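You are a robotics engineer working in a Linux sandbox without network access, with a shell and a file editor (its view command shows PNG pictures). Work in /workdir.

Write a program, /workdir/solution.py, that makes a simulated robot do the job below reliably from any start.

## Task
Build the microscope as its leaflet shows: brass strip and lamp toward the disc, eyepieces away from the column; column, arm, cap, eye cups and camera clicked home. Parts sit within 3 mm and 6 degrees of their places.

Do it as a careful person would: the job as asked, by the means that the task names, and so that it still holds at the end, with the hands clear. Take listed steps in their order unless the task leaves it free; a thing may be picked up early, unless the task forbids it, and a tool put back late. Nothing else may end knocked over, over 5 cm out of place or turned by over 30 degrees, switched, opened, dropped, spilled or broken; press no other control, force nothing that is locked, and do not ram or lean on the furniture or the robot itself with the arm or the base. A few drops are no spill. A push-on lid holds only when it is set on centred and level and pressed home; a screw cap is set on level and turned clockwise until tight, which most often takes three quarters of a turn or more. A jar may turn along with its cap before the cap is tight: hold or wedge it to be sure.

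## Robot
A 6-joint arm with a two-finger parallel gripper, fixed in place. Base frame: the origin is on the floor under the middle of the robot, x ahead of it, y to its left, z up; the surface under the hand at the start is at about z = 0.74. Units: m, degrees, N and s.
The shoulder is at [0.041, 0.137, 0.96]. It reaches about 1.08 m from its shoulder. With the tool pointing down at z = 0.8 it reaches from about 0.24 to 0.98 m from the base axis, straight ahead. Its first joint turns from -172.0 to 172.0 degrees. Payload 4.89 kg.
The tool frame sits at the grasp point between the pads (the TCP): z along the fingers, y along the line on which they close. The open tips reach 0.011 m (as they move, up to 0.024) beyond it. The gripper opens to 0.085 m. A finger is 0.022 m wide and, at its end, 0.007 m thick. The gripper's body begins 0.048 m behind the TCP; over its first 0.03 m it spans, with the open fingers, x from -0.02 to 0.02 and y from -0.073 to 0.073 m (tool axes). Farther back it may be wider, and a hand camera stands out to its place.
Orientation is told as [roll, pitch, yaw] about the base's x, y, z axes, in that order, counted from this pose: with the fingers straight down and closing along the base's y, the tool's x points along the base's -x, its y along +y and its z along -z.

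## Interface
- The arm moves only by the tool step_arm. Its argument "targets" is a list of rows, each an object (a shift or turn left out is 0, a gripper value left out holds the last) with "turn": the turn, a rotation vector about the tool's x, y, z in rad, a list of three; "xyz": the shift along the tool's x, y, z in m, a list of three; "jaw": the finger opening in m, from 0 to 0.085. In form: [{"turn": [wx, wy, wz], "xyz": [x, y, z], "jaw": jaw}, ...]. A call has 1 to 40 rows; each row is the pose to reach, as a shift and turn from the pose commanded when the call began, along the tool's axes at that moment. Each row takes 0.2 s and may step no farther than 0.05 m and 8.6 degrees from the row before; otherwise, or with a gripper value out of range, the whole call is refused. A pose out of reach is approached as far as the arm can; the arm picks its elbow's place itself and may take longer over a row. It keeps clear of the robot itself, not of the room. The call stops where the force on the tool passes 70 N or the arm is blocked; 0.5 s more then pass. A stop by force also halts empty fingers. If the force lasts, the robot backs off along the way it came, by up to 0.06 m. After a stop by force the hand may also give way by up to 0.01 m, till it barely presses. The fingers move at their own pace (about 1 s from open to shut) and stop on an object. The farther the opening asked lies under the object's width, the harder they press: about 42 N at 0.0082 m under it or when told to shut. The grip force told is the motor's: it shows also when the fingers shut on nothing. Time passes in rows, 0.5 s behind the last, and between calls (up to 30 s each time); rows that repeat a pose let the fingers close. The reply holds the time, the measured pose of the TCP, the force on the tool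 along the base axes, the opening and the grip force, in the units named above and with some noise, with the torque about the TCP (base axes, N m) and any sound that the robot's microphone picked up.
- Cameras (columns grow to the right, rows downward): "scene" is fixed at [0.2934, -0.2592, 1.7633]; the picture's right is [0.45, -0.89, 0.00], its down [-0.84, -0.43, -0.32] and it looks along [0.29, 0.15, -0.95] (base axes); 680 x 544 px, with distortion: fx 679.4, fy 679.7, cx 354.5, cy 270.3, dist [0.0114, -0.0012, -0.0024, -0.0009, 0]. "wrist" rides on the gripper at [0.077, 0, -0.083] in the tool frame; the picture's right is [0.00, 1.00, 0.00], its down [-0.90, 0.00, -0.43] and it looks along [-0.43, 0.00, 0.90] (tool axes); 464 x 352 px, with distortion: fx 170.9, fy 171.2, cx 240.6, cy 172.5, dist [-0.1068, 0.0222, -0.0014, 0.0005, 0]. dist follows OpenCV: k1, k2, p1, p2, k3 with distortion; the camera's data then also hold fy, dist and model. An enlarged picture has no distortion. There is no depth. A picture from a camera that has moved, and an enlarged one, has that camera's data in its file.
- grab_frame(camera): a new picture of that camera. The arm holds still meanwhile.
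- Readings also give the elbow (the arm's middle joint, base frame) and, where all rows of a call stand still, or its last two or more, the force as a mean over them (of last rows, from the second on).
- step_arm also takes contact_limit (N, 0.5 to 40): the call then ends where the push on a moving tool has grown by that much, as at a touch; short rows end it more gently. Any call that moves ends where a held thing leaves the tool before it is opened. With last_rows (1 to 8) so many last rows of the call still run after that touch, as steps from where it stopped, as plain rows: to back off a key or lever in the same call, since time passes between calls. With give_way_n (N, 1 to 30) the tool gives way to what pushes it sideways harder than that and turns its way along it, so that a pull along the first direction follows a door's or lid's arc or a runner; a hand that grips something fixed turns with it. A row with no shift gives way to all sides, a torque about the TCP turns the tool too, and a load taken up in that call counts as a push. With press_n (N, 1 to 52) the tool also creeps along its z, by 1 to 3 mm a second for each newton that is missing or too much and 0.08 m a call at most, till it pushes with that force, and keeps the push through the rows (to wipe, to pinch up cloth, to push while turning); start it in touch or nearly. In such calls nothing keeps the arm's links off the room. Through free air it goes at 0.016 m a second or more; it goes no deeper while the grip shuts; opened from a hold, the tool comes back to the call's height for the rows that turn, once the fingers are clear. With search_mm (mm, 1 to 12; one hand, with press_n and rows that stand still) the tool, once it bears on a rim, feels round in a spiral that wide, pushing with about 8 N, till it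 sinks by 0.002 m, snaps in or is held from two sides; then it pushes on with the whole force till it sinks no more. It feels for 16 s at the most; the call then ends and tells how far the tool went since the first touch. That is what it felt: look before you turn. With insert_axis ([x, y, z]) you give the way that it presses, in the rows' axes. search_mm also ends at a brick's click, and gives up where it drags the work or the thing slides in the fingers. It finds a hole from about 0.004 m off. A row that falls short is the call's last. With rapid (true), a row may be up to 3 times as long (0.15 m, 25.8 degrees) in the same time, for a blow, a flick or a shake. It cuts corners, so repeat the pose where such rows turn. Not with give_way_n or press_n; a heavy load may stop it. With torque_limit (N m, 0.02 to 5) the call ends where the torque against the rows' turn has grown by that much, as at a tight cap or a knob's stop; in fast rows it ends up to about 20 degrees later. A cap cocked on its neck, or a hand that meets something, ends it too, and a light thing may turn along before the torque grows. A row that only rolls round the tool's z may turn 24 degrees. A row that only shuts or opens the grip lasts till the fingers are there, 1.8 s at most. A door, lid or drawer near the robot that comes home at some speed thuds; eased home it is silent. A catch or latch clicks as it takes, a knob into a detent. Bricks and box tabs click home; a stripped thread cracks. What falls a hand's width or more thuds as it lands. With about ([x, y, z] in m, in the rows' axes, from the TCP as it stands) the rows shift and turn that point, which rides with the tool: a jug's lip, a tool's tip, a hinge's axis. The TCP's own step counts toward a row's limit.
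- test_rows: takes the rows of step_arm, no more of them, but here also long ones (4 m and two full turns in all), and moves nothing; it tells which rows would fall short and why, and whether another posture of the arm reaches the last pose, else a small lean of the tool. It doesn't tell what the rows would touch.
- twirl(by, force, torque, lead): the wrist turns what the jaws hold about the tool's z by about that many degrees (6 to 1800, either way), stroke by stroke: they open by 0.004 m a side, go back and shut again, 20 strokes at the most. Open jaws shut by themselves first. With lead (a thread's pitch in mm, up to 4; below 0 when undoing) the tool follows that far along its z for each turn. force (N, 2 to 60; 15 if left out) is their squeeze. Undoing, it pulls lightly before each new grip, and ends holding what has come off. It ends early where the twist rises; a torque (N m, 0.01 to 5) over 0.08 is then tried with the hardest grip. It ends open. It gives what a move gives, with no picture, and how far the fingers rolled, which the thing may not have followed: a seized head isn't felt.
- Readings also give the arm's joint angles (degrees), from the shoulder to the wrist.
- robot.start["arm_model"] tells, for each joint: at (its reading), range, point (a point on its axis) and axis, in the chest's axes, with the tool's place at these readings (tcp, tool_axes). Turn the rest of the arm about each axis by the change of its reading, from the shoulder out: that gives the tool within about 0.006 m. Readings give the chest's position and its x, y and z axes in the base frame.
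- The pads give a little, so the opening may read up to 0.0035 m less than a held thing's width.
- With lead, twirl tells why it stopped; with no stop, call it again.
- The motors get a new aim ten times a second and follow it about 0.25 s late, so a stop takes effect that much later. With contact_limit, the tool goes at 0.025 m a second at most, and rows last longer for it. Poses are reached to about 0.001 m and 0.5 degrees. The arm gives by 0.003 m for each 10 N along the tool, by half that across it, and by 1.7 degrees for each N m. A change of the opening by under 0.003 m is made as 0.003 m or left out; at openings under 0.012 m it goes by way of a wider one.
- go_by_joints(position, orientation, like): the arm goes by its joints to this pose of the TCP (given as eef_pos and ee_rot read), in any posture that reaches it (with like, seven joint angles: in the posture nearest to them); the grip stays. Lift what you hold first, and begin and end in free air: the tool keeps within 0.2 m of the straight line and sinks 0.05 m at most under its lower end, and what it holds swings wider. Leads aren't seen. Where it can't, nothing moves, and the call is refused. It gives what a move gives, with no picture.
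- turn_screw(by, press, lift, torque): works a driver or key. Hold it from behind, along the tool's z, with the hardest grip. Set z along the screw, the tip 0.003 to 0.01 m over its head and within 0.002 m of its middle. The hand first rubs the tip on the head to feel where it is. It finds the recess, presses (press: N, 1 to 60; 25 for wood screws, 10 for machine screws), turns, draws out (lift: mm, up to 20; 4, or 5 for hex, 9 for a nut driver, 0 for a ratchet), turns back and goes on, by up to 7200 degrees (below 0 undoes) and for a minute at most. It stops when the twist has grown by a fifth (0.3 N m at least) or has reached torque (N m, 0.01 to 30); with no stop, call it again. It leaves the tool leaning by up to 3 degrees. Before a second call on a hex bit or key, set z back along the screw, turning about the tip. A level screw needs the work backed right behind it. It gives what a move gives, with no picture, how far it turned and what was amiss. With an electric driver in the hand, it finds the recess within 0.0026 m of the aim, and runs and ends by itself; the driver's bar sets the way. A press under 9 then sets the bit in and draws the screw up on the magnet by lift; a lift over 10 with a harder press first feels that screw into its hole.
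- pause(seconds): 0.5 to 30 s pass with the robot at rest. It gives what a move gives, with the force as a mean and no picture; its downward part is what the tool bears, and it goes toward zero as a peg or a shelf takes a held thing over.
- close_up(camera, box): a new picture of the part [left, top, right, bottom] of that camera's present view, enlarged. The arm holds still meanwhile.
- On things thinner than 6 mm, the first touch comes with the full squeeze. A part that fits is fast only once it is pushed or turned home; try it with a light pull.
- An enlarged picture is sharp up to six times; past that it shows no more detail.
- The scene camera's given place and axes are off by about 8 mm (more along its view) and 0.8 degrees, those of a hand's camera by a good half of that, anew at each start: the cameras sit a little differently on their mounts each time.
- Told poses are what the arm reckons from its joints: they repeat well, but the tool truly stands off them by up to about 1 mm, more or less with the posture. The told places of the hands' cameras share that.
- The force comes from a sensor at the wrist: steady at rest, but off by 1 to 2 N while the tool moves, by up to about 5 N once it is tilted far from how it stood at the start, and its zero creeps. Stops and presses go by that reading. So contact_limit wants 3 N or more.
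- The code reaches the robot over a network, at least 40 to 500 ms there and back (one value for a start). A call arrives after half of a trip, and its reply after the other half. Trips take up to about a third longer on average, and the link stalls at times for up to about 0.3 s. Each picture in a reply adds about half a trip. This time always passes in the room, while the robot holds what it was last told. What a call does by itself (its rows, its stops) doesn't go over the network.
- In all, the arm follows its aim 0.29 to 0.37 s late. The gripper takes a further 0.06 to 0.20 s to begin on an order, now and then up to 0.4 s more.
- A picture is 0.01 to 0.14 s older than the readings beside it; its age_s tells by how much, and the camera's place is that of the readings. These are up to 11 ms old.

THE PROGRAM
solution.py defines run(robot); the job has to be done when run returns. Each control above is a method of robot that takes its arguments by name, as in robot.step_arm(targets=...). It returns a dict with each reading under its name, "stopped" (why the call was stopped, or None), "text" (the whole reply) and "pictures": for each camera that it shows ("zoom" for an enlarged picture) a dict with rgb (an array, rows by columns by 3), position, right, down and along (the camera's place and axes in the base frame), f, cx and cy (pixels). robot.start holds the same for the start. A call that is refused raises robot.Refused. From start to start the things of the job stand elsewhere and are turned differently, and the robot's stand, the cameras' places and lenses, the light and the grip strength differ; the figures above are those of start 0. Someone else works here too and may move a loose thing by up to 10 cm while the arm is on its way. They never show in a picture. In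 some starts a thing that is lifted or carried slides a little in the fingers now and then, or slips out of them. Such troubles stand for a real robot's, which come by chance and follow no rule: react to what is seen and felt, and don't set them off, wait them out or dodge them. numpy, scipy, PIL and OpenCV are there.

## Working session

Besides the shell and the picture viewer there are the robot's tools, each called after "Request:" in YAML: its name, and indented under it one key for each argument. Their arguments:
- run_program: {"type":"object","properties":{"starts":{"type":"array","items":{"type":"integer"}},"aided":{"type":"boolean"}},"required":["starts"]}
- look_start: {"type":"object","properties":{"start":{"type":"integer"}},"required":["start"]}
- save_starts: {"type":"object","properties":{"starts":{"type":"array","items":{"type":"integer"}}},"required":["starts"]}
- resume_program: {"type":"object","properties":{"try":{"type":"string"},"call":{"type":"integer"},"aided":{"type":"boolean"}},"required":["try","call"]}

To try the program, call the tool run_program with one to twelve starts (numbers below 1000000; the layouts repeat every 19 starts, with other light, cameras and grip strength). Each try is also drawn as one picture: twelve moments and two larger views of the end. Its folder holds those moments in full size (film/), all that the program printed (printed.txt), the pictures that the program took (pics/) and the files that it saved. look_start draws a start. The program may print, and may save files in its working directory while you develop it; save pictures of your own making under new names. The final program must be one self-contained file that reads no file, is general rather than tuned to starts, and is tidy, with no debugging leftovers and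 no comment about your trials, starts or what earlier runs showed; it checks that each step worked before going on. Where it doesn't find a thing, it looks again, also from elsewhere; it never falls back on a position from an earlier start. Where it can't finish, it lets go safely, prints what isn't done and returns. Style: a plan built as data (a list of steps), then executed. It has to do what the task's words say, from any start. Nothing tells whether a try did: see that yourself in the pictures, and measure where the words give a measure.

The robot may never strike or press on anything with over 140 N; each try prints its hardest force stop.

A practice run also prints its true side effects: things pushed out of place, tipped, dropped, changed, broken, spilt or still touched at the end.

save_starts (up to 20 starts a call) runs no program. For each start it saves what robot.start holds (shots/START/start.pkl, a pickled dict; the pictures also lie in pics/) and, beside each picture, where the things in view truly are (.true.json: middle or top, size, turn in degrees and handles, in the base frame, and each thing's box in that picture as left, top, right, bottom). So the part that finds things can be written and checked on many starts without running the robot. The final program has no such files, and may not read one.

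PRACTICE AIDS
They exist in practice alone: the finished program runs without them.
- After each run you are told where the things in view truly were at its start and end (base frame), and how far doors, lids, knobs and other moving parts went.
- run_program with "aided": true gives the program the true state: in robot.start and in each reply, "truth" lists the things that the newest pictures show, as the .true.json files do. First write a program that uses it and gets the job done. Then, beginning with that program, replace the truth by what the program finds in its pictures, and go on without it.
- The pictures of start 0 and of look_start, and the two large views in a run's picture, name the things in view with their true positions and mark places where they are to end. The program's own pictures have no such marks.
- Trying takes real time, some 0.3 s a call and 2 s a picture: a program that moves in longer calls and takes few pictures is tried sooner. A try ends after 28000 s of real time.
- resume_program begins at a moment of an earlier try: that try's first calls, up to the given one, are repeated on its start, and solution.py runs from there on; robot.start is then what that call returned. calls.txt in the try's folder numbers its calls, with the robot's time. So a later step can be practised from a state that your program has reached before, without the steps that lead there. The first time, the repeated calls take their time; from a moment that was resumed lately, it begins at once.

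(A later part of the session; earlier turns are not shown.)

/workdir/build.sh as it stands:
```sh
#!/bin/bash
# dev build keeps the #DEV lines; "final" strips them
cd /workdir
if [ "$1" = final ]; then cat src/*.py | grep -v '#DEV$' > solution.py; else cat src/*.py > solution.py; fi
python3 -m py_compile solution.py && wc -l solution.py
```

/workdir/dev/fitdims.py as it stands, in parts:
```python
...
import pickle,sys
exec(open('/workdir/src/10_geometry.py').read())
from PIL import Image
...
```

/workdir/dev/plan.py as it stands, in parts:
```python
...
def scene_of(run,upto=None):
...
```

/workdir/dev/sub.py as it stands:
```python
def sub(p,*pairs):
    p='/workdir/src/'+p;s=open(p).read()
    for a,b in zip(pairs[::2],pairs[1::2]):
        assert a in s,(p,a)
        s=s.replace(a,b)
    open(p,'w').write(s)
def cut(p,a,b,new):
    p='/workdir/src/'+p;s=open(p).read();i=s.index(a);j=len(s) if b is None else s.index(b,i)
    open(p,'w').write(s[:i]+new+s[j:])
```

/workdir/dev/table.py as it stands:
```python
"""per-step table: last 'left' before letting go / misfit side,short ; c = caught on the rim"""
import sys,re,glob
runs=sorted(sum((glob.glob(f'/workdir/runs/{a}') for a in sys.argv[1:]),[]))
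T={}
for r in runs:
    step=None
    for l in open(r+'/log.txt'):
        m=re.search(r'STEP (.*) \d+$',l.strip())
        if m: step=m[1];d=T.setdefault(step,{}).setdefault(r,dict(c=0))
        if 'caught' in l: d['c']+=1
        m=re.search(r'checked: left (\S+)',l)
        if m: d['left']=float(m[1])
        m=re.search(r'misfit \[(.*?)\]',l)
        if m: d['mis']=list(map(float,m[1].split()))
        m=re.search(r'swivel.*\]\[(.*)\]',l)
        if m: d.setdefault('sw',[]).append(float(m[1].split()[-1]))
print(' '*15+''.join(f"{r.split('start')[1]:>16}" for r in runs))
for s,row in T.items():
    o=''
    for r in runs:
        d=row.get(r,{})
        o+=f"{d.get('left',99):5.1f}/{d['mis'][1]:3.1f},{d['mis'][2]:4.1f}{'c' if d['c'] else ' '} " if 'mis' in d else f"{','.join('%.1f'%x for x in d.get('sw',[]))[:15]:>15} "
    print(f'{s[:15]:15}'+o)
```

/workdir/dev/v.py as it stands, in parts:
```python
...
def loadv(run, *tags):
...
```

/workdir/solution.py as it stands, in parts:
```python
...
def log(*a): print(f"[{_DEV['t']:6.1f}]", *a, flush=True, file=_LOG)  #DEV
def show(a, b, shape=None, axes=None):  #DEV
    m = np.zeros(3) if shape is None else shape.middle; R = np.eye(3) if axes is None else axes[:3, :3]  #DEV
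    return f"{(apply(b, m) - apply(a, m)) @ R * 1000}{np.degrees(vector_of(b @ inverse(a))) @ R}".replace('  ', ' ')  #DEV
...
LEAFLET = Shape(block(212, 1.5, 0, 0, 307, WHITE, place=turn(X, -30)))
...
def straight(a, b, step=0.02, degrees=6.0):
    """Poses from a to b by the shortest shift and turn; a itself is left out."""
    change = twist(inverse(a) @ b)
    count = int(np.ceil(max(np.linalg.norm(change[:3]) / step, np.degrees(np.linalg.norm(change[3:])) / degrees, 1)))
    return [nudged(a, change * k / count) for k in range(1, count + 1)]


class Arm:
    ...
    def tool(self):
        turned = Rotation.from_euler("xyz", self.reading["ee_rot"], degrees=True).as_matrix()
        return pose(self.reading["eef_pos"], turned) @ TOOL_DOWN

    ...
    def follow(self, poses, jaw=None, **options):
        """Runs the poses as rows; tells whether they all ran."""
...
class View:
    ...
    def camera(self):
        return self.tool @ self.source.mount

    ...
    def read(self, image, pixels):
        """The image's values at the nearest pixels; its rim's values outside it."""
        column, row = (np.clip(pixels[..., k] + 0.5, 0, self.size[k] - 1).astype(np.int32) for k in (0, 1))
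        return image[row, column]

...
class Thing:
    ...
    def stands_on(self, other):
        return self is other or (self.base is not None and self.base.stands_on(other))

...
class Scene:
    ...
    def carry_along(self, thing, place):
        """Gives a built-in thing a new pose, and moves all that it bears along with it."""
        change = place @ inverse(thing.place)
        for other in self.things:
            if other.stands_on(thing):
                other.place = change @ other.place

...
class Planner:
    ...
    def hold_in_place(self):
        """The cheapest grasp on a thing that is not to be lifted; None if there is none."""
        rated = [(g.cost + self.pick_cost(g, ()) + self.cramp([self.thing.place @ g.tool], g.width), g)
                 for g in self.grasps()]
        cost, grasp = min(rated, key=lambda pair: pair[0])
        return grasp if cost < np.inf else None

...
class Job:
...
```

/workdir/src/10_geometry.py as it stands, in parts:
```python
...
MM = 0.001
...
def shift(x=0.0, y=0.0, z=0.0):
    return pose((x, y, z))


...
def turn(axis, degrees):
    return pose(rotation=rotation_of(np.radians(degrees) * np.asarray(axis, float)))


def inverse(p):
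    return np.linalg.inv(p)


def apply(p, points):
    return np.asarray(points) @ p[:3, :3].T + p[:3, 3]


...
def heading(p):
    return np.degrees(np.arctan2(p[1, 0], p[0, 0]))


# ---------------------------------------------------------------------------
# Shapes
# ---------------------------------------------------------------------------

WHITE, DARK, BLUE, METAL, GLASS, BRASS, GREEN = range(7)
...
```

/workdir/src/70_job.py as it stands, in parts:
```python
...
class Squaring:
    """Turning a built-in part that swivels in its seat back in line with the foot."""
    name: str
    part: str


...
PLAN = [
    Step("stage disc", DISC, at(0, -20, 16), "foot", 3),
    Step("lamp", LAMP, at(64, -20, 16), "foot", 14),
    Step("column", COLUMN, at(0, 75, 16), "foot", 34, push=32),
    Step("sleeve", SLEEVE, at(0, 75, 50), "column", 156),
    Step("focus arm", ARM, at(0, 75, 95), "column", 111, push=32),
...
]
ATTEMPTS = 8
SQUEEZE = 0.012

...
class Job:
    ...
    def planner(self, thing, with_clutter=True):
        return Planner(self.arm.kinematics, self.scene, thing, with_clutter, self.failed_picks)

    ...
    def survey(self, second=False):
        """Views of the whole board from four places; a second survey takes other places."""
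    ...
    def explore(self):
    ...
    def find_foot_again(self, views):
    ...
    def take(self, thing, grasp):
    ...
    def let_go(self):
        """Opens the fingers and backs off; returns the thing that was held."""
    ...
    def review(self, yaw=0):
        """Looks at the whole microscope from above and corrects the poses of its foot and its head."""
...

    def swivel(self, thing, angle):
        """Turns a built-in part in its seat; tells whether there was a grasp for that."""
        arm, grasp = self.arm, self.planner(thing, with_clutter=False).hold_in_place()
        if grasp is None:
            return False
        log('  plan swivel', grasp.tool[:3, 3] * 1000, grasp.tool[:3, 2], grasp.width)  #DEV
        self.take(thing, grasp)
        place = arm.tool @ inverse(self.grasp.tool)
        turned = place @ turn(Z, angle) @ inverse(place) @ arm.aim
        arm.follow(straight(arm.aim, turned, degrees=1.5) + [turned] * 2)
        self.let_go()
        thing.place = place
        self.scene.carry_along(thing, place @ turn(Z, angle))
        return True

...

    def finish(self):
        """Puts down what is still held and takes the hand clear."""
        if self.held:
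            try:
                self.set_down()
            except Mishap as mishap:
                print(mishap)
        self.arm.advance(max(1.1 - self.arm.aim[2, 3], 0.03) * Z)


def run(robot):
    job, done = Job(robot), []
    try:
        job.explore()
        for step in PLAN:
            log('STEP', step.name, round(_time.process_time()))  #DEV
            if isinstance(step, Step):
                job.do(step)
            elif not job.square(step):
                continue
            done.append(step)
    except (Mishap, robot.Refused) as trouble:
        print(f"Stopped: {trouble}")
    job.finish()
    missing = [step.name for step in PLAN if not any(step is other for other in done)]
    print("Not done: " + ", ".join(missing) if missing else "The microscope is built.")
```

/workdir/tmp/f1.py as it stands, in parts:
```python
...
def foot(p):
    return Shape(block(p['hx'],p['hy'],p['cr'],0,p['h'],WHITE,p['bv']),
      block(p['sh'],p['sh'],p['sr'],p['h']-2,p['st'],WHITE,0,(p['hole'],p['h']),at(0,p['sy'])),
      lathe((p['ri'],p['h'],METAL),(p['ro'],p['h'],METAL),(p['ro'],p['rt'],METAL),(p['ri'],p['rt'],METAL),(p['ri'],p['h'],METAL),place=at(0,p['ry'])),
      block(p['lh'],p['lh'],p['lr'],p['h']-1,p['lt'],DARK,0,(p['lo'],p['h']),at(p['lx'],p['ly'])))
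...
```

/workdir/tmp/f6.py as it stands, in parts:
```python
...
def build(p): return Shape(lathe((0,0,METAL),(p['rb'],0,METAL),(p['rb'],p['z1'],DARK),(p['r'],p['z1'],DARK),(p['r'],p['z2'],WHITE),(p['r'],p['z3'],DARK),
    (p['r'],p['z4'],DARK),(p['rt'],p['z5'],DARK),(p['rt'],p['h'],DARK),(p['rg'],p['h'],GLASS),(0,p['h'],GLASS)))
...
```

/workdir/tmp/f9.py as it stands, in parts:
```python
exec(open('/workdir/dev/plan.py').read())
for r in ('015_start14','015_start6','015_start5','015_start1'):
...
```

```bash
cd /workdir && cat src/58_scene.py src/60_planning.py
```

```text
# ---------------------------------------------------------------------------
# What stands on the table
# ---------------------------------------------------------------------------

LOOSE_KINDS = (HEAD, ARM, COLUMN, ZOOM, CAMERA, DISC, SLEEVE, EYEPIECE, EYEPIECE, CUP, CUP, CAP, LAMP, ADAPTER)
CLUTTER_HEIGHT = 80
SEARCH_STAGES = (("expected", 0.44), ("standing", 0.6), ("tipped", 0.53), ("again", 0.45), ("again", 0.36))


@dataclass(eq=False)
class Thing:
    """A part: its pose when last seen (None: unknown); once built in, its due pose on the foot and what bears it."""
    kind: Kind
    place: np.ndarray = None
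    home: np.ndarray = None
    base: "Thing" = None
    doubtful: bool = False

    def stands_on(self, other):
        return self is other or (self.base is not None and self.base.stands_on(other))

    @property
    def shape(self):
        return self.kind.shape

    @property
    def middle(self):
        return apply(self.place, self.shape.middle)


def grid(half_x, half_y, step):
    return np.mgrid[-half_x:half_x:step, -half_y:half_y:step, 0:1].transpose(1, 2, 3, 0)[:, :, 0]


def find_board(views):
    """The board's rough pose from its colour, with its y away from the robot; None if it isn't seen."""
    step, best = 0.006, (0.35, None)
    window = (round(0.3 / step), round(0.76 / step))
    for yaw in range(-180, 0, 2):
        points = apply(shift(0.6, 0, BOARD_TOP) @ turn(Z, yaw), grid(0.8, 0.6, step))
        votes = np.zeros((2, *points.shape[:2]), np.float32)
        for view in views:
            pixels = view.pixels(points)
            seen = view.read(view.known, pixels)
            votes += seen * greenish(view.read(view.rgb, pixels)), seen
        share = cv2.blur(votes[0] / np.maximum(votes[1], 1), window, borderType=cv2.BORDER_CONSTANT)
        if share.max() > best[0]:
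            best = share.max(), pose(points.reshape(-1, 3)[share.argmax()] - (BOARD_TOP - TABLE) * Z) @ turn(Z, yaw)
    return best[1]


def turns_of(kind, rests):
    """The turns in which to search for a kind."""
    step = np.clip(np.degrees(0.005 / kind.shape.radius), 7.5, 15)
    turns = []
    for rest in rests:
        sides = kind.sides if abs(rest[2, 2]) > 0.99 else 1
        angles = np.linspace(0, 360 / sides, round(360 / sides / step), endpoint=False) if sides else [0]
        turns += [turn(Z, angle) @ rest for angle in angles]
    return turns


class Scene:
    """The poses of the parts and of everything that the hand has to keep clear of."""

    def __init__(self):
        self.board = None
        self.foot = Thing(FOOT, home=pose())
        self.things = [self.foot, *(Thing(kind) for kind in LOOSE_KINDS)]
        self.leaflet = []
        self.clutter = []
        self.mirages = []

    def solids(self, *but):
        """The (shape, pose) of the things that may hide others."""
        parts = [(t.shape, t.place) for t in self.things if t.place is not None and t not in but]
        return [(BOARD, self.board), *self.leaflet, *parts]

    def floor(self, points):
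        """The height of what lies under the points."""
        on_board = (np.abs(apply(inverse(self.board), points)[..., :2]) < (0.38, 0.15)).all(-1)
        height = np.where(on_board, BOARD_TOP, TABLE)
        if self.foot.place is not None:
            on_foot = (np.abs(apply(inverse(self.foot.place), points)[..., :2]) < (0.085, 0.11)).all(-1)
            height = np.where(on_foot, BOARD_TOP + 0.0163, height)
        return height

    def spots(self, step, half_x=0.52, half_y=0.27):
        points = apply(self.board, grid(half_x, half_y, step).reshape(-1, 3))
        for _, place in self.leaflet:
            local = apply(inverse(place), points)
            points = points[(np.abs(local[:, 0]) > 0.212) | (local[:, 1] < 0.005)]
        return np.c_[points[:, :2], self.floor(points)]

    def free_spots(self, thing, count=2):
        """The places on the board that lie farthest from all other things."""
        spots = self.spots(0.01, 0.37 - thing.shape.radius, 0.14 - thing.shape.radius)
        points = np.c_[spots[:, :2], np.full(len(spots), BOARD_TOP + 0.012)]
        solids = [(HOLDERS, self.board), *self.solids(thing)[1:], *self.clutter]
        room = np.min([shape.clearance(apply(inverse(place), points)) for shape, place in solids], axis=0)
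        merit, found = np.minimum(room, 0.11) - 0.05 * np.linalg.norm(spots[:, :2] - (0.55, 0), axis=1), []
        for _ in range(count):
            found.append(spots[merit.argmax()])
            merit[np.linalg.norm(spots - found[-1], axis=1) < 0.08] = -np.inf
        return found

    def carry_along(self, thing, place):
        """Gives a built-in thing a new pose, and moves all that it bears along with it."""
        change = place @ inverse(thing.place)
        for other in self.things:
            if other.stands_on(thing):
                other.place = change @ other.place

    def gap_under(self, shape, place):
        """How far a shape floats over the floor; below 0 where it is sunk into it."""
        points = apply(place, shape.skin)
        return (points[:, 2] - self.floor(points)).min()

    def flattened(self, kind, place):
        """The pose, set flat on the floor, upright or upside down; None where it is far from either."""
        if abs(place[2, 2]) < 0.975:
            return None
        middle = apply(place, kind.shape.middle)
        turned = swing(place[:3, 2], np.sign(place[2, 2]) * Z) @ place[:3, :3]
        return pose((*middle[:2], self.floor(middle) + kind.shape.middle[2]), turned) @ pose(-kind.shape.middle)

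    def rate(self, thing, place, evidence):
        """How likely a pose is: it has to suit the views, rest on the floor and keep out of other things."""
        shape = thing.shape
        loose = [(t.shape, t.place) for t in self.things if t is not thing and t.place is not None and t.home is None]
        taken = [(HOLDERS, self.board), *loose, *((BEHIND_LEAFLET, where) for _, where in self.leaflet)]
        core = apply(place, shape.middle + 0.5 * (shape.surface(20) - shape.middle))
        if any((other.clearance(apply(inverse(where), core)) < 0.002).mean() > 0.4 for other, where in taken):
            return 0.0
        middle = apply(place, shape.middle)
        doubts = (0.1 * ramp(abs(self.gap_under(shape, place)), 1.5 * MM, 8 * MM), 0.05 * (thing.kind.canonical(place)[2, 2] < 0.9999),
                  0.1 * ramp(BOARD.clearance(apply(inverse(self.board), [middle]))[0], 0.06, 0.15),
                  0.12 * any(box.clearance(apply(inverse(where), [middle]))[0] < 0 for box, where in self.clutter),
                  0.15 * any(kind is thing.kind and np.linalg.norm(middle - at) < 0.012 for kind, at in self.mirages))
        return likeness(shape, place, evidence, self.solids(thing)) - sum(doubts)

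    def candidates(self, thing, guesses, evidence):
        """(quality, pose) for each guess after fitting it freely and as standing flat, the best first."""
        views, others, rated = [e.view for e in evidence], self.solids(thing), []
        for guess in guesses:
            free = fit(thing.shape, guess, spread(4, 3, 8, 8), views, others, (3, 2, 1.2, 0.6, 0), count=140)
            flat = self.flattened(thing.kind, guess)
            flat = self.flattened(thing.kind, free) if flat is None else flat
            places = [free] if flat is None else [free, fit(
                thing.shape, flat, spread(4, 0.2, 0.03, 8), views, others, (2.5, 1.2, 0.6, 0), count=140)]
            rated.append(max(((self.rate(thing, p, evidence), p) for p in places), key=lambda pair: pair[0]))
        return sorted(rated, key=lambda pair: -pair[0])

    def find(self, things, views, hints):
        """Searches the views for the things: where they are expected, then standing, then tipped over."""
        evidence = [Evidence(view, 3) for view in views]
        for e in evidence:
            e.blank([(HOLDERS, self.board), *((t.shape, t.place) for t in self.things if t.place is not None)])
        guesses = {thing: list(hints.get(thing, ())) for thing in things}
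        for stage, least in SEARCH_STAGES:
            for thing in (t for t in things if t.place is None):
                rests = {"standing": [pose()], "tipped": thing.kind.rests}.get(stage)
                if rests:
                    spots = self.spots(0.006 if thing.shape.radius > 0.05 else 0.004)
                    guesses[thing] += search(thing.shape, evidence, spots, turns_of(thing.kind, rests), 5)
                rated = self.candidates(thing, guesses[thing], evidence)
                if rated and not thing.kind.reversible:
                    flips = [rated[0][1] @ thing.kind.flip(axis) for axis in (X, Y)]
                    rated = sorted(rated + self.candidates(thing, flips, evidence), key=lambda pair: -pair[0])
                guesses[thing] = [place for _, place in rated[:4]]
                if rated: log('   find', thing.kind.name, stage, np.array([q for q, _ in rated[:3]]), apply(rated[0][1], thing.shape.middle) * 1000)  #DEV
                if rated and rated[0][0] > least:
                    thing.doubtful = stage == "again"
                    thing.place = thing.kind.canonical(rated[0][1])
                    for e in evidence:
                        e.blank([(thing.shape, thing.place)])

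    def find_foot(self, views, calibrate):
        """The foot's pose, found with or without a first calibration of the camera; None if it isn't seen."""
        evidence = [Evidence(view, 8) for view in views]
        spots = self.spots(0.008, 0.42, 0.2)
        spots[:, 2] = BOARD_TOP
        camera, mount, rated = views[0].source, views[0].source.mount, []
        for guess in search(FOOT.shape, evidence, spots, [turn(Z, a) for a in range(0, 360, 6)], 4):
            for flip in (0, 180):
                place = fit(FOOT.shape, guess @ turn(Z, flip), spread(10, 0.5, 0.1, 5), views,
                            blurs=(10, 6, 4, 2, 1, 0), calibrate=calibrate)
                rated.append((support(FOOT.shape, place, views), place, camera.mount))
                camera.mount = mount
        quality, place, mount = max(rated, key=lambda r: r[0])
        log('   foot', np.sort([r[0] for r in rated])[::-1])  #DEV
        if quality > (0.55 if calibrate else 0.4):
            camera.mount = mount
            return place
        return None

    def fit_board(self, views):
        others = [(FOOT.shape, self.foot.place)]
        places = [fit(BOARD, self.board @ turn(Z, flip), spread(15, 0.2, 0.02, 3), views, others,
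                      (15, 8, 4, 2, 1, 0), count=600) for flip in (0, 180)]
        self.board = max(places, key=lambda place: support(BOARD, place, views, others))

    def find_leaflet(self, view, views):
        """Finds the leaflet in a view of the whole of it; tells whether it is there."""
        spots = apply(self.board @ shift(y=0.33), grid(0.35, 0.14, 0.007).reshape(-1, 3))
        turns = [turn(Z, heading(self.board) + angle) for angle in range(-40, 41, 2)]
        others, rated = self.solids(), []
        for guess in search(LEAFLET, [Evidence(view, 4)], spots, turns, 5):
            place = fit(LEAFLET, guess, spread(8, 0.5, 0.3, 3), [view, *views], others, (6, 4, 2, 1, 0), count=400)
            rated.append((support(LEAFLET, place, [view], others, 1.0), place))
        quality, place = max(rated, key=lambda pair: pair[0])
        log('   leaflet', np.array([q for q, _ in rated]), place[:3, 3] * 1000, round(heading(place), 1))  #DEV
        if quality > 0.45:
            self.leaflet = [(LEAFLET, place)]
        return quality > 0.45

    def find_clutter(self, views):
        """Boxes round whatever dark or coloured lies beside the board and is no part."""
        step = 0.004
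        points = apply(self.board @ shift(z=0.015), grid(0.64, 0.4, step))
        votes = np.zeros((2, *points.shape[:2]))
        for view in views:
            light, red, blue = colours(view)
            known = [*self.solids(), *view.hand]
            free = (view.known > 0) & (cv2.dilate(silhouette(view, known).astype(np.uint8), np.ones((9, 9))) == 0)
            odd = (red > 0.6) | (blue - red > 0.2) | ((light < -0.25) & (blue - red > -0.28))
            pixels = view.pixels(points)
            votes += view.read(odd & free, pixels), view.read(free, pixels)
        taken = (votes[0] > 0.7 * votes[1]) & (apply(inverse(self.board), points)[..., 1] > -0.17)
        taken = cv2.morphologyEx(taken.astype(np.uint8), cv2.MORPH_OPEN, np.ones((4, 4)))
        count, labels = cv2.connectedComponents(taken)
        self.clutter = []
        for label in range(1, count):
            if (labels == label).sum() * step ** 2 > 0.06 ** 2:
                centre, size, angle = cv2.minAreaRect((points[labels == label][:, :2] / MM).astype(np.float32))
                box = block(size[0] / 2, size[1] / 2, min(size) / 5, 0, CLUTTER_HEIGHT, DARK)
                self.clutter.append((Shape(box), pose((*np.multiply(centre, MM), TABLE)) @ turn(Z, angle)))


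# ---------------------------------------------------------------------------
# Planning grasps and ways
# ---------------------------------------------------------------------------

HOVER = 0.06
STEEPEST_TOOL = 66
LEANS = sorted({*range(-180, 180, 15), -38, 38, -52, 52}, key=abs)


class Obstacles:
    """The table and some (shape, pose) pairs."""

    def __init__(self, solids):
        self.solids = []
        for shape, place in solids:
            points = apply(place, shape.points)
            self.solids.append((shape, inverse(place), points.min(0), points.max(0)))

    def clearance(self, points, radii=0.0, horizon=0.03):
        """The distance of each point from the nearest obstacle, up to `horizon`."""
        radii = np.broadcast_to(radii, len(points))
        nearest = np.minimum(points[:, 2] - TABLE - radii, horizon)
        reach = (radii + horizon)[:, None]
        first, last = (points - reach).min(0), (points + reach).max(0)
        for shape, back, low, high in self.solids:
            if (last > low).all() and (first < high).all():
                near = np.flatnonzero(((points > low - reach) & (points < high + reach)).all(1))
                nearest[near] = np.minimum(nearest[near], shape.clearance(apply(back, points[near])) - radii[near])
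        return nearest


@dataclass
class Grasp:
    """The tool's pose in a part's frame, and the part's width there."""
    tool: np.ndarray
    width: float
    cost: float

    @property
    def opening(self):
        return min(self.width + 0.013, OPEN)

    @property
    def release(self):
        return min(self.width + 0.009, OPEN)


@dataclass
class Goal:
    """A pose for a part, which it reaches against the direction `out` over the distance `way`."""
    place: np.ndarray
    out: np.ndarray
    way: float
    cost: float = 0.0

    @property
    def mouth(self):
        return self.place[:3, 3] + self.way * self.out


@dataclass
class Choice:
    cost: float = np.inf
    thing: Thing = None
    grasp: Grasp = None
    goal: Goal = None


def backed(tool, distance):
    return tool @ shift(z=-distance)


class Planner:
    """Finds a grasp that suits both the place where a thing lies and one of its goals."""

    def __init__(self, kinematics, scene, thing, with_clutter=True, failed_picks=()):
        self.kinematics, self.scene, self.thing, self.failed_picks = kinematics, scene, thing, failed_picks
        self.obstacles = Obstacles(scene.solids(thing) + scene.clutter * with_clutter)
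        self.known_costs, self.slack = {}, 0.0

    def cramp(self, tools, jaw):
        """A cost for how near the robot comes to obstacles and to its limits in these poses."""
        points, worst = hand_points(round(jaw / MM)), 0.0
        for tool in tools:
            room, balls = self.kinematics.solve(tool)
            if room < 4:
                return np.inf
            gaps = self.obstacles.clearance(apply(tool, points)) / MM
            tips, hand = gaps[:PAD_POINTS].min(), gaps[PAD_POINTS:].min()
            arm = self.obstacles.clearance(balls[:, :3], balls[:, 3]).min() / MM
            if min(tips - 1, hand - 2, arm - 3) < -self.slack:
                return np.inf
            worst = max(worst, 1.5 * ramp(tips, 4, 0) + 1.5 * ramp(hand, 12, 0) + ramp(arm, 25, 0) + ramp(room, 20, 0))
        return worst

    def grasps(self):
        """The grasps that point down far enough where the thing lies, with the tips clear of the floor."""
        place, found = self.thing.place, []
        for site, lean, flip in itertools.product(self.thing.kind.sites, LEANS, (0, 180)):
            width = site.width * MM
            tool = (at(*site.point) @ turn(Z, site.across) @ turn(Y, -site.slope) @ turn(X, lean) @ turn(Z, 90 + flip)
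                    @ TOOL_DOWN @ shift(z=site.bite * MM - tip_of(width)))
            world = place @ tool
            tilt, slope = angle_between(world[:3, 2], -Z), abs(90 - angle_between(world[:3, 1], Z))
            if tilt > STEEPEST_TOOL or slope > 32:
                continue
            tips = apply(world, hand_points(round(site.width))[:PAD_POINTS])
            lift = max(0.0, (self.scene.floor(tips) + 2 * MM - tips[:, 2]).max())
            if lift < 6 * MM:
                cost = site.cost + abs(lean) / 60 + (tilt / 50) ** 2 + slope / 10 + lift / (4 * MM)
                found.append(Grasp(inverse(place) @ moved(world, lift * Z), width, cost))
        return sorted(found, key=lambda grasp: grasp.cost)

    def fits_hand(self, grasp):
        """Whether only the pads touch the thing, on the way in and when shut."""
        for back, jaw in ((0, grasp.width + 3 * MM), (0.012, grasp.opening), (0.03, grasp.opening)):
            points = apply(backed(grasp.tool, back), hand_points(round(jaw / MM)))
            if self.thing.shape.clearance(points).min() < 0.3 * MM:
                return False
        return True

    def pick_cost(self, grasp, lifts=(0.03, 0.08)):
        tool = self.thing.place @ grasp.tool
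        way_in = [backed(tool, back) for back in (0, 0.015, 0.035, HOVER)]
        cost = self.cramp(way_in + [moved(tool, up * Z) for up in lifts], grasp.opening)
        if cost == np.inf or not self.fits_hand(grasp):
            return np.inf
        cost += sum(np.abs(twist(inverse(tool) @ failed) / (0.02, 0.02, 0.02, 0.4, 0.4, 0.4)).max() < 1
                    for failed in self.failed_picks)
        skin = apply(self.thing.place, self.thing.shape.surface(40))
        return cost + 4 * self.blindness(backed(tool, HOVER), skin) + abs(self.kinematics.roll(tool)) / 400

    def goal_cost(self, grasp, goal):
        tool = goal.place @ grasp.tool
        tilt = angle_between(tool[:3, 2], -Z)
        if tilt > STEEPEST_TOOL:
            return np.inf
        key = (np.round(tool[:3] * 500).astype(int).tobytes(), grasp.width)
        if key not in self.known_costs:
            backs = np.r_[np.arange(0, goal.way, 0.02), goal.way, goal.way + 0.05]
            cost = self.cramp([moved(tool, back * goal.out) for back in backs], grasp.width)
            if cost < np.inf:
                cost = max(cost, self.cramp([backed(tool, back) for back in (0, 0.02, HOVER)], grasp.release))
            if cost < np.inf:
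                hover = moved(tool, (goal.way + 0.015) * goal.out)
                rim = goal.mouth + 0.003 * goal.out + 0.012 * np.r_[goal.place[:3, :2].T, -goal.place[:3, :2].T]
                grazing = ramp(angle_between(apply(hover, EYE) - goal.mouth, goal.out), 55, 85)
                cost += 2 * self.blindness(hover, rim) + grazing + (tilt / 50) ** 2 + abs(self.kinematics.roll(tool)) / 400
            self.known_costs[key] = cost
        return self.known_costs[key]

    def blindness(self, tool, points):
        """The share of the points that other things hide from the hand camera."""
        eye = apply(tool, EYE)
        points, hidden = points + 0.01 * unit(eye - points), np.zeros(len(points), bool)
        for shape, place in self.scene.solids(self.thing):
            hidden |= shape.hides(apply(inverse(place), eye), apply(inverse(place), points))
        return hidden.mean()

    def best(self, goals, in_hand=None):
        """The cheapest choice of grasp and goal; with the grasp `in_hand`, of the goal alone."""
        choice, self.slack = Choice(), 2.0 if in_hand else 0.0
        for grasp in [in_hand] if in_hand else self.grasps():
            if grasp.cost >= choice.cost or not goals:
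                break
            cost = grasp.cost + (0 if in_hand else self.pick_cost(grasp))
            for goal in goals if cost < choice.cost else ():
                total = cost + goal.cost + self.goal_cost(grasp, goal)
                if total < choice.cost:
                    choice = Choice(total, self.thing, grasp, goal)
        return choice

    def hold_in_place(self):
        """The cheapest grasp on a thing that is not to be lifted; None if there is none."""
        rated = [(g.cost + self.pick_cost(g, ()) + self.cramp([self.thing.place @ g.tool], g.width), g)
                 for g in self.grasps()]
        cost, grasp = min(rated, key=lambda pair: pair[0])
        return grasp if cost < np.inf else None

    def resting_goals(self, rest):
        """Goals that lay the thing down in the given turn where the board is free."""
        shape, goals = self.thing.shape, []
        height = -((shape.points - shape.middle) @ rest[2, :3]).min()
        for spot in self.scene.free_spots(self.thing):
            goals += [Goal(pose(spot + height * Z) @ turn(Z, angle) @ rest @ pose(-shape.middle), Z, 0.0)
                      for angle in range(0, 360, 30)]
        return goals

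    def detour(self, goals):
        """A choice that lays the thing down in such a way that a second grasp can bring it to a goal."""
        thing, place, best = self.thing, self.thing.place, Choice()
        for rest in (pose(), pose(rotation=place[:3, :3]), *thing.kind.rests):
            stops = [stop for stop in self.resting_goals(rest)[:12] if self.best([stop]).grasp]
            for stop in stops:
                thing.place = stop.place
                stop.cost = self.best(goals).cost
            thing.place = place
            best = self.best([stop for stop in stops if stop.cost < np.inf])
            if best.grasp:
                break
        return best


def find_way(kinematics, obstacles, start, end, points):
    """Poses that go up, across and down from start to end, as low as the points on the tool allow."""
    lowest = max(start[2, 3], end[2, 3])
    for height in (*np.arange(lowest, 1.22, 0.02), max(lowest, 1.22)):
        up, over = (moved(p, (height - p[2, 3]) * Z) for p in (start, end))
        across = kinematics.between(up, over, 0.015, 5)
        shares = np.linspace(0, 1, len(across) + 1)[1:]
        at_ends = [obstacles.clearance(apply(p, points)).min() for p in (start, end)]
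        length = np.linalg.norm(up[:3, 3] - over[:3, 3]) + 0.1 * np.linalg.norm(vector_of(inverse(up) @ over))
        for share, tool in zip(shares, across):
            wanted = min(0.02, at_ends[0] + 0.3 * share * length, at_ends[1] + 0.3 * (1 - share) * length) - 1e-6
            balls = kinematics.solve(tool)[1]
            if (obstacles.clearance(apply(tool, points)).min() < wanted
                    or obstacles.clearance(balls[:, :3], balls[:, 3]).min() < 0):
                break
        else:
            break
    legs = [(start, up), (up, over), (over, end)]
    return [p for a, b in legs if np.abs(a - b).max() > 1e-4 for p in (*kinematics.between(a, b, 0.04, 7), b)]
```

Request:
run_program:
  starts: [19,21]

```text
start 19: the program ran to its end; ended at 662 s after 348 calls; force stops 0; side effects: none; picture: runs/017_start19/film.png
truly, at the start (base frame, m): microscope foot middle [0.556, -0.13, 0.773], turned -90.0 degrees; black stage disc middle [0.461, 0.205, 0.753], turned -90.0 degrees; spot lamp middle [0.697, 0.286, 0.775], turned -33.0 degrees; black spacer sleeve middle [0.555, 0.229, 0.77], turned 3.0 degrees; zoom body middle [0.66, -0.276, 0.783], turned -42.0 degrees; binocular head middle [0.492, -0.295, 0.788], turned -90.0 degrees; eyepiece middle [0.577, -0.348, 0.769], turned 47.0 degrees; eyepiece middle [0.631, -0.46, 0.769], turned -90.0 degrees; silver camera adapter middle [0.47, -0.374, 0.768], turned -99.0 degrees; square column middle [0.631, 0.14, 0.843], turned -90.0 degrees; focus arm middle [0.544, 0.04, 0.769], turned -90.0 degrees; column cap middle [0.475, 0.137, 0.756], turned -78.0 degrees; grey eye cup middle [0.659, -0.363, 0.755], turned 109.0 degrees; grey eye cup middle [0.562, -0.437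, 0.755], turned 63.0 degrees; blue camera middle [0.456, -0.465, 0.768], turned -90.0 degrees; green work board middle [0.536, -0.13, 0.757], turned -90.0 degrees
truly, at the end (base frame, m): microscope foot middle [0.557, -0.13, 0.773], turned -90.0 degrees; black stage disc middle [0.537, -0.13, 0.769], turned -106.0 degrees; zoom body middle [0.537, -0.129, 0.861], turned -44.0 degrees; binocular head middle [0.532, -0.128, 0.921], turned -91.0 degrees; eyepiece middle [0.512, -0.097, 0.955], turned 62.0 degrees; eyepiece middle [0.511, -0.159, 0.955], turned -91.0 degrees; silver camera adapter middle [0.549, -0.129, 0.951], turned -41.0 degrees; square column middle [0.632, -0.13, 0.859], turned -90.0 degrees; focus arm middle [0.579, -0.129, 0.864], turned -91.0 degrees; column cap middle [0.632, -0.13, 0.954], turned -90.0 degrees; grey eye cup middle [0.499, -0.097, 0.976], turned 123.0 degrees; grey eye cup middle [0.498, -0.158, 0.976], turned 69.0 degrees; blue camera middle [0.549, -0.129, 0.986], turned -1.0 degrees; green work board middle [0.536, -0.13, 0.757], turned -90.0 degrees; microscope leaflet middle [0.844, -0.218, 0.873], turned -99.0 degrees
The microscope is built.

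start 21: the program ran to its end; ended at 723 s after 344 calls; force stops 0; side effects: none; picture: runs/017_start21/film.png
truly, at the start (base frame, m): microscope foot middle [0.556, 0.02, 0.773], turned -90.0 degrees; black stage disc middle [0.461, 0.355, 0.753], turned -90.0 degrees; spot lamp middle [0.7, 0.399, 0.775], turned -23.0 degrees; black spacer sleeve middle [0.547, 0.435, 0.762], turned -11.0 degrees; zoom body middle [0.68, -0.187, 0.783], turned 64.0 degrees; binocular head middle [0.438, -0.144, 0.788], turned -10.0 degrees; eyepiece middle [0.602, -0.197, 0.769], turned 136.0 degrees; eyepiece middle [0.614, -0.327, 0.769], turned -68.0 degrees; silver camera adapter middle [0.456, -0.24, 0.768], turned -90.0 degrees; square column middle [0.631, 0.29, 0.843], turned -90.0 degrees; focus arm middle [0.473, 0.197, 0.769], turned 99.0 degrees; column cap middle [0.441, 0.281, 0.756], turned 139.0 degrees; grey eye cup middle [0.576, -0.271, 0.755], turned 109.0 degrees; grey eye cup middle [0.551, -0.32, 0.755], turned 90.0 degrees; blue camera middle [0.456, -0.315, 0.768], turned -90.0 degrees
truly, at the end (base frame, m): microscope foot middle [0.557, 0.02, 0.773], turned -90.0 degrees; black stage disc middle [0.537, 0.02, 0.769], turned -150.0 degrees; zoom body middle [0.537, 0.019, 0.861], turned 75.0 degrees; binocular head middle [0.533, 0.02, 0.921], turned -90.0 degrees; eyepiece middle [0.512, 0.051, 0.955], turned 149.0 degrees; eyepiece middle [0.511, -0.011, 0.955], turned -56.0 degrees; silver camera adapter middle [0.549, 0.02, 0.951], turned -46.0 degrees; square column middle [0.632, 0.02, 0.859], turned -90.0 degrees; focus arm middle [0.579, 0.02, 0.864], turned -90.0 degrees; column cap middle [0.632,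 0.02, 0.954], turned 90.0 degrees; grey eye cup middle [0.499, -0.011, 0.976], turned 124.0 degrees; grey eye cup middle [0.499, 0.051, 0.976], turned 148.0 degrees; blue camera middle [0.549, 0.02, 0.986], turned 0.0 degrees; green work board middle [0.536, 0.02, 0.757], turned -90.0 degrees; microscope leaflet middle [0.84, -0.046, 0.873], turned -93.0 degrees
The microscope is built.
```

```bash
cd /workdir && python3 dev/table.py '017_*'; grep -h -E "MISHAP|swivel|misfit|STEP" runs/017_start19/log.txt | cut -c1-200
```

```text
                             19              21
stage disc      -0.4/0.7, 0.3c   0.5/0.9, 0.6c 
lamp             0.4/0.6, 0.7    0.7/0.5, 0.5  
column          -1.7/0.2,-0.3   -1.3/0.3, 0.1  
sleeve           0.7/0.3,-0.0    0.6/1.0,-0.4  
focus arm        1.1/0.6, 1.3   -1.7/0.4, 0.5c 
column cap       0.3/0.3, 0.8    0.9/0.2, 0.5  
zoom body        0.0/0.2, 0.1    1.0/0.2, 0.5  
head             0.3/0.2, 0.3    0.4/0.3, 0.2  
left eyepiece    0.0/0.8,-0.0   -0.3/0.4,-0.6  
right eyepiece  -0.5/0.1,-0.5   -0.1/0.3,-0.3  
left eye cup    -0.1/0.6,-0.0c  -0.4/1.1, 0.1c 
right eye cup    0.4/0.3, 0.2c  -0.3/1.0,-0.1c 
head in line              -0.9            -0.4 
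camera adapter  -0.2/0.5,-0.1    0.3/0.1,-0.1  
camera          -0.0/0.5, 0.2c   0.4/0.1, 0.8c 
head still in l           -1.0            -0.4 
[  47.5] STEP stage disc 43
[ 112.0]   misfit [0.88 0.7  0.28 0.23 0.  ] in foot frame [-0.57 -0.37 0.28][ 0.09 -0.21 -0.47]
[ 112.0] STEP lamp 46
[ 151.4]   misfit [0.76 0.62 0.66 0.02 1.27] in foot frame [-0.61 -0.06 0.66][ 0.01 -0.02 -1.27]
[ 151.4] STEP column 49
[ 196.0]   misfit [ 0.81  0.25 -0.26  0.11  0.01] in foot frame [ 0.3  0.03 -0.26][ 0.1 -0.05 -0.01]
[ 196.0] STEP sleeve 51
[ 244.4]   misfit [ 0.87  0.35 -0.01  0.11  0.07] in foot frame [ 0.03 0.92 -0.04][ 0.12 -0.01 90.1 ]
[ 244.4] STEP focus arm 56
[ 295.2]   misfit [0.64 0.6  1.26 0.15 0.27] in foot frame [ 0.39 -0.44 0.9 ][-0.15 -0.01 -0.6 ]
[ 295.2] STEP column cap 59
[ 336.7]   misfit [0.79 0.32 0.85 0.25 0.06] in foot frame [ 0.03 -0.06 0.79][ 0.22 -0.17 89.86]
[ 336.7] STEP zoom body 61
[ 373.8]   misfit [0.83 0.25 0.13 0.16 0.  ] in foot frame [-0.74 0.08 0.97][ 0.09 -0.13 -0.2 ]
[ 373.8] STEP head 64
[ 408.9]   misfit [0.72 0.23 0.26 0.3  0.46] in foot frame [-0.66 -0.01 1.25][ 0.27 -0.13 -0.88]
[ 408.9] STEP left eyepiece 67
[ 449.4]   misfit [ 0.79  0.83 -0.    0.07  0.  ] in foot frame [-1.68 -0.06 0.7 ][ 0.06 -0.06 -0.8 ]
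[ 449.4] STEP right eyepiece 74
[ 488.4]   misfit [ 0.79  0.09 -0.45  0.1   0.  ] in foot frame [-1.78 -0.77 0.6 ][ 0.02 0.11 -0.87]
[ 488.4] STEP left eye cup 79
[ 529.1]   misfit [ 0.81  0.59 -0.04  0.07  0.  ] in foot frame [-1.97 0.42 0.86][-0.04 -0.48 -0.16]
[ 529.1] STEP right eye cup 83
[ 569.0]   misfit [0.86 0.35 0.23 0.13 0.  ] in foot frame [-2.06 -0.42 0.71][-0.01 0.28 -1.09]
[ 569.0] STEP head in line 85
[ 573.2]   swivel [0.57 0.56 0.5  0.38 0.39 0.22 0.37] in foot frame [-1.51 -0.01 0.83][ 0.02 -0.05 -0.91]
[ 573.2] STEP camera adapter 86
[ 612.5]   misfit [ 0.76  0.45 -0.11  0.09  0.  ] in foot frame [-1.63 -0.52 0.64][-0.06 -0.01 -0.69]
[ 612.5] STEP camera 90
[ 656.3]   misfit [0.85 0.47 0.2  0.07 0.12] in foot frame [-1.54 -0.06 0.8 ][ -0.04  0.08 178.94]
[ 656.3] STEP head still in line 92
[ 658.7]   swivel [0.52 0.47 0.4  0.17 0.17 0.18 0.2 ] in foot frame [-1.42 0.03 0.45][ 0.07 -0.07 -0.98]
```

View /workdir/runs/017_start19/film.png

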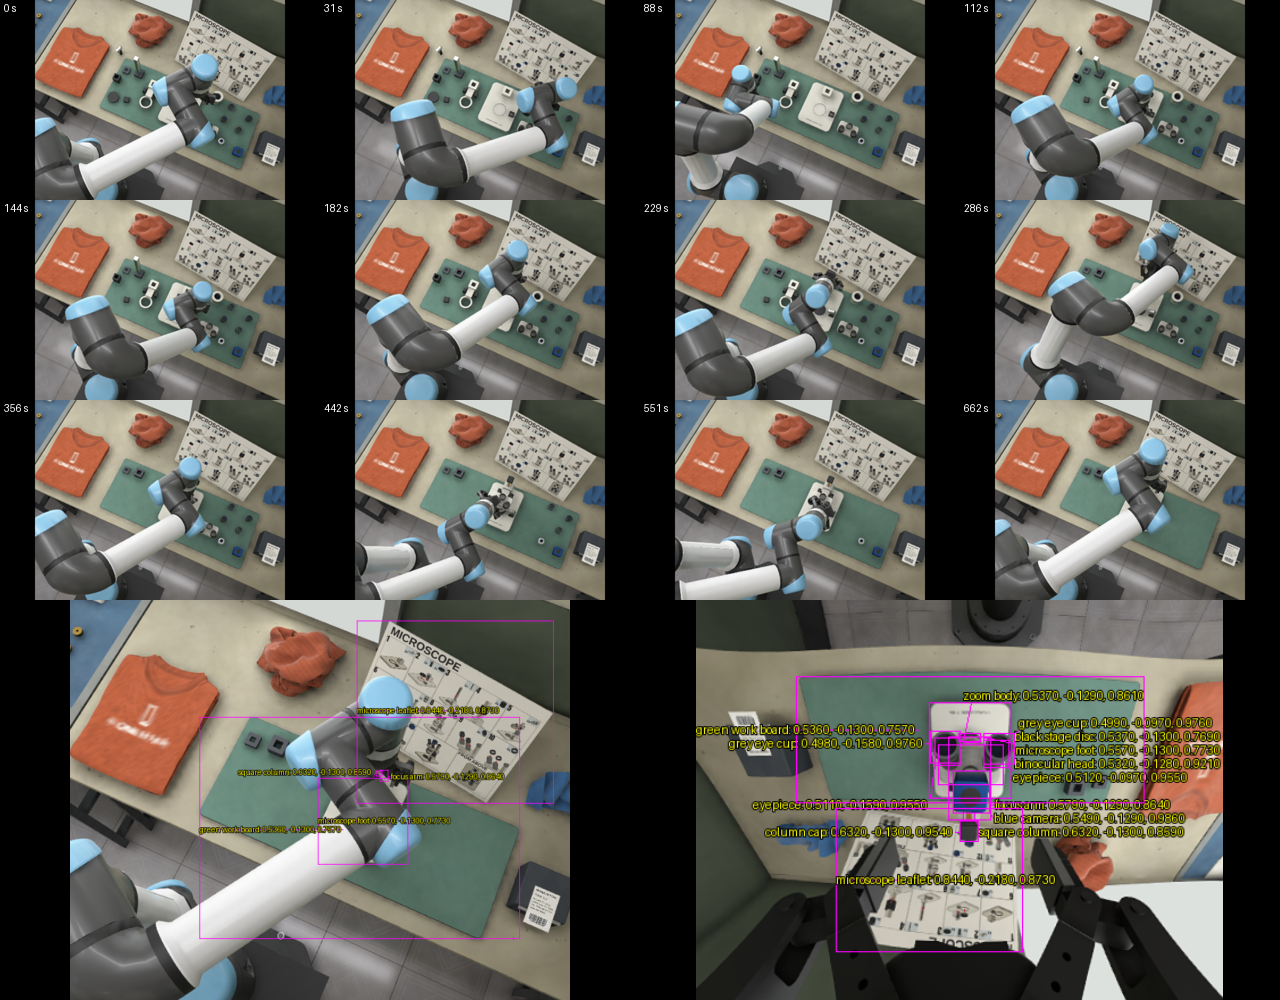

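```bash
cd /workdir && cat dev/plan.py; grep -n -E " (569|57[0-4]|65[5-9])\.[0-9]" runs/017_start19/calls.txt | cut -c1-150 | head -20; tail -3 runs/017_start19/calls.txt | cut -c1-150
```

```text
"""offline planning helpers"""
exec(open('/workdir/dev/v.py').read())
exec(open('/workdir/src/70_job.py').read())
def scene_of(run,upto=None):
    s=int(run.split('start')[1]);sv=loadv(run,'survey');it=[v for v in sv if int(v.tag[1:4])<14][-1].items;sc=Scene();d=dict(it)
    sc.board=d['BOARD'];sc.leaflet=[(LEAFLET,d['LEAFLET'])] if 'LEAFLET' in d else []
    for n,T in it:
        for t in sc.things:
            if n and t.place is None and t.kind is globals()[n]: t.place=T;break
    sv=sv[:4]
    for v in sv: v.source=sv[0].source
    sc.find_clutter(sv)
    job=Job.__new__(Job);job.scene=sc;job.built={'foot':sc.foot};job.held=None;job.failed_picks=[];job.clicks_before=0
    job.arm=Cam();job.arm.kinematics=Kinematics(pickle.load(open(f'/workdir/shots/{s%19}/start.pkl','rb')))
    for st in PLAN:
        if st.name==upto: break
        if isinstance(st,Step) and upto: t=job.loose(st)[0];t.place=job.seat(st);job.note_built(st,t)
    return job
297:297 569.0 s step_arm
298:298 569.2 s close_up
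299:299 573.2 s step_arm
300:300 573.5 s close_up
301:301 573.8 s close_up
343:343 656.3 s step_arm
344:344 656.5 s close_up
345:345 658.7 s step_arm
346:346 658.9 s close_up
347:347 659.3 s close_up
346 658.9 s close_up
347 659.3 s close_up
348 661.8 s step_arm
```

```bash
cd /workdir && cat > tmp/e1.py <<'EOF'
exec(open('dev/sub.py').read())
sub('10_geometry.py', '''    return np.degrees(np.arctan2(p[1, 0], p[0, 0]))
''', '''    return np.degrees(np.arctan2(p[1, 0], p[0, 0]))


def level_change(place, due):
    """The shift and turn, both level, that bring a pose over the due one."""
    return shift(*due[:2, 3]) @ turn(Z, heading(due @ inverse(place))) @ shift(*-place[:2, 3])
''')
cut('70_job.py', "    def swivel(self, thing, angle):", "    def finish(self):", '''    def swivel(self, thing, change):
        """Turns and shifts a built-in part within the play of its seat; tells whether there was a grasp for that."""
        arm, grasp = self.arm, self.planner(thing, with_clutter=False).hold_in_place()
        if grasp is None:
            return False
        log('  plan swivel', grasp.tool[:3, 3] * 1000, grasp.tool[:3, 2], grasp.width, show(thing.place, change @ thing.place))  #DEV
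        place = thing.place
        try:
            self.take(thing, grasp)
            arm.follow(straight(arm.aim, change @ arm.aim, degrees=1.5) + [change @ arm.aim] * 3)
            log('  swivelled', arm.force, arm.reading['wrist_torque'], 'miss', show(arm.aim, arm.tool))  #DEV
            self.let_go()
        finally:
            thing.place = place
        self.scene.carry_along(thing, change @ place)
        return True

    def square(self, squaring):
        """Tells whether the part, with all that it bears, is in line with the foot in the end."""
        thing, self.failed_picks, off = self.built[squaring.part], [], np.inf
        for leeway in SQUARING_LEEWAYS:
            try:
                self.review()
                change = level_change(thing.place, self.scene.foot.place @ thing.home)
                middles = np.array([t.middle for t in self.built.values() if t.stands_on(thing)])
                off = np.linalg.norm(apply(change, middles) - middles, axis=1).max()
                log('  off', round(off * 1000, 2))  #DEV
                if off < leeway or not self.swivel(thing, change):
                    break
            except Mishap as mishap:
                print(f"{squaring.name}: {mishap}")
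                log('MISHAP', mishap)  #DEV
                self.find_foot_again(self.survey())
        return off < TOLERANCE

''')
sub('70_job.py', "ATTEMPTS = 8\n", "TOLERANCE = 3 * MM\nSQUARING_LEEWAYS = (1.6 * MM, 2.0 * MM, 2.4 * MM, 2.8 * MM, np.inf)\nATTEMPTS = 8\n",
 '''"""Turning a built-in part that swivels in its seat back in line with the foot."""''', '''"""Bringing a built-in part that has play in its seat back in line with the foot."""''')
EOF
python3 tmp/e1.py; ./build.sh
cat > dev/resume.py <<'EOF'
"""usage: resume.py RUN 'step name' [extra python run before the steps]; writes a solution.py that carries on from that step"""
import sys
exec(open('/workdir/dev/plan.py').read())
import os
run_,upto=sys.argv[1],sys.argv[2];extra=sys.argv[3] if len(sys.argv)>3 else ''
job=scene_of(run_,upto);sc=job.scene
mount=loadv(run_,'survey')[-1].source.mount
names={t:n for n,t in job.built.items()}
state=dict(board=sc.board.tolist(),leaflet=[p.tolist() for _,p in sc.leaflet],mount=mount.tolist(),things=[(None if t.place is None else t.place.tolist(),names.get(t)) for t in sc.things])
os.system('cd /workdir && ./build.sh')
s=open('/workdir/solution.py').read()
s=s.replace("        job.explore()\n        for step in PLAN:",f"        _restore(job)\n        for step in PLAN[[s.name for s in PLAN].index({upto!r}):]:")
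s+=f'''

{extra}
def _restore(job):
    st={state!r}
    sc=job.scene;sc.board=np.array(st['board']);sc.leaflet=[(LEAFLET,np.array(p)) for p in st['leaflet']];job.camera.mount=np.array(st['mount'])
    for t,(p,n) in zip(sc.things,st['things']):
        t.place=None if p is None else np.array(p)
        if n: job.built[n]=t
    for s in PLAN:
        if s.name in job.built: t=job.built[s.name];t.home=s.home;t.base=job.built[s.onto]
'''
open('/workdir/solution.py','w').write(s)
EOF
python3 dev/resume.py 017_start19 "head still in line" && grep -n "plain = " solution.py; sed -n 340,348p runs/017_start19/calls.txt
```

```text
2097 solution.py
2097 solution.py
256:        plain = (self.facing(eye)[sides] > 0).all(1) & (self.tones[sides[:, 0]] == self.tones[sides[:, 1]])
645:        self.plain = arm.robot.start["pictures"]["wrist"]
340 650.4 s step_arm
341 652.1 s step_arm
342 654.0 s step_arm
343 656.3 s step_arm
344 656.5 s close_up
345 658.7 s step_arm
346 658.9 s close_up
347 659.3 s close_up
348 661.8 s step_arm
```

Request:
resume_program:
  try: "017_start19"
  call: 343

```text
start 19: the program crashed; ended at 656 s after 0 calls; force stops 0; side effects: none; picture: runs/018_start19/film.png
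truly, at the start (base frame, m): microscope foot middle [0.556, -0.13, 0.773], turned -90.0 degrees; black stage disc middle [0.461, 0.205, 0.753], turned -90.0 degrees; spot lamp middle [0.697, 0.286, 0.775], turned -33.0 degrees; black spacer sleeve middle [0.555, 0.229, 0.77], turned 3.0 degrees; zoom body middle [0.66, -0.276, 0.783], turned -42.0 degrees; binocular head middle [0.492, -0.295, 0.788], turned -90.0 degrees; eyepiece middle [0.577, -0.348, 0.769], turned 47.0 degrees; eyepiece middle [0.631, -0.46, 0.769], turned -90.0 degrees; silver camera adapter middle [0.47, -0.374, 0.768], turned -99.0 degrees; square column middle [0.631, 0.14, 0.843], turned -90.0 degrees; focus arm middle [0.544, 0.04, 0.769], turned -90.0 degrees; column cap middle [0.475, 0.137, 0.756], turned -78.0 degrees; grey eye cup middle [0.659, -0.363, 0.755], turned 109.0 degrees; grey eye cup middle [0.562, -0.437, 0.755], turned 63.0 degrees; blue camera middle [0.456, -0.465, 0.768], turned -90.0 degrees; green work board middle [0.536, -0.13, 0.757], turned -90.0 degrees
truly, at the end (base frame, m): microscope foot middle [0.557, -0.13, 0.773], turned -90.0 degrees; black stage disc middle [0.537, -0.13, 0.769], turned -106.0 degrees; zoom body middle [0.537, -0.129, 0.861], turned -44.0 degrees; binocular head middle [0.532, -0.128, 0.921], turned -91.0 degrees; eyepiece middle [0.512, -0.097, 0.955], turned 62.0 degrees; eyepiece middle [0.511, -0.159, 0.955], turned -91.0 degrees; silver camera adapter middle [0.549, -0.129, 0.951], turned -41.0 degrees; square column middle [0.632, -0.13, 0.859], turned -90.0 degrees; focus arm middle [0.579, -0.129, 0.864], turned -91.0 degrees; column cap middle [0.632, -0.13, 0.954], turned -90.0 degrees; grey eye cup middle [0.499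, -0.097, 0.976], turned 123.0 degrees; grey eye cup middle [0.498, -0.158, 0.976], turned 69.0 degrees; blue camera middle [0.549, -0.129, 0.986], turned -1.0 degrees; green work board middle [0.536, -0.13, 0.757], turned -90.0 degrees; microscope leaflet middle [0.844, -0.218, 0.873], turned -99.0 degrees
Traceback (most recent call last):
  File "solution.py", line 2083, in run
    job, done = Job(robot), []
                ~~~^^^^^^^
  File "solution.py", line 1537, in __init__
    self.camera = HandCamera(self.arm)
                  ~~~~~~~~~~^^^^^^^^^^
  File "solution.py", line 645, in __init__
    self.plain = arm.robot.start["pictures"]["wrist"]
                 ~~~~~~~~~~~~~~~~~~~~~~~~~~~^^^^^^^^^
KeyError: 'wrist'
```

```bash
cd /workdir && python3 - <<'EOF'
s=open('dev/resume.py').read()
s=s.replace("s+=f'''","s=s.replace('    job, done = Job(robot), []',\"    robot.start['pictures']['wrist'] = robot.grab_frame(camera='wrist')['pictures']['wrist']\\n    job, done = Job(robot), []\")\ns+=f'''")
open('dev/resume.py','w').write(s)
EOF
python3 dev/resume.py 017_start19 "head still in line" && grep -n "grab_frame" solution.py
```

```text
2097 solution.py
2083:    robot.start['pictures']['wrist'] = robot.grab_frame(camera='wrist')['pictures']['wrist']
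```

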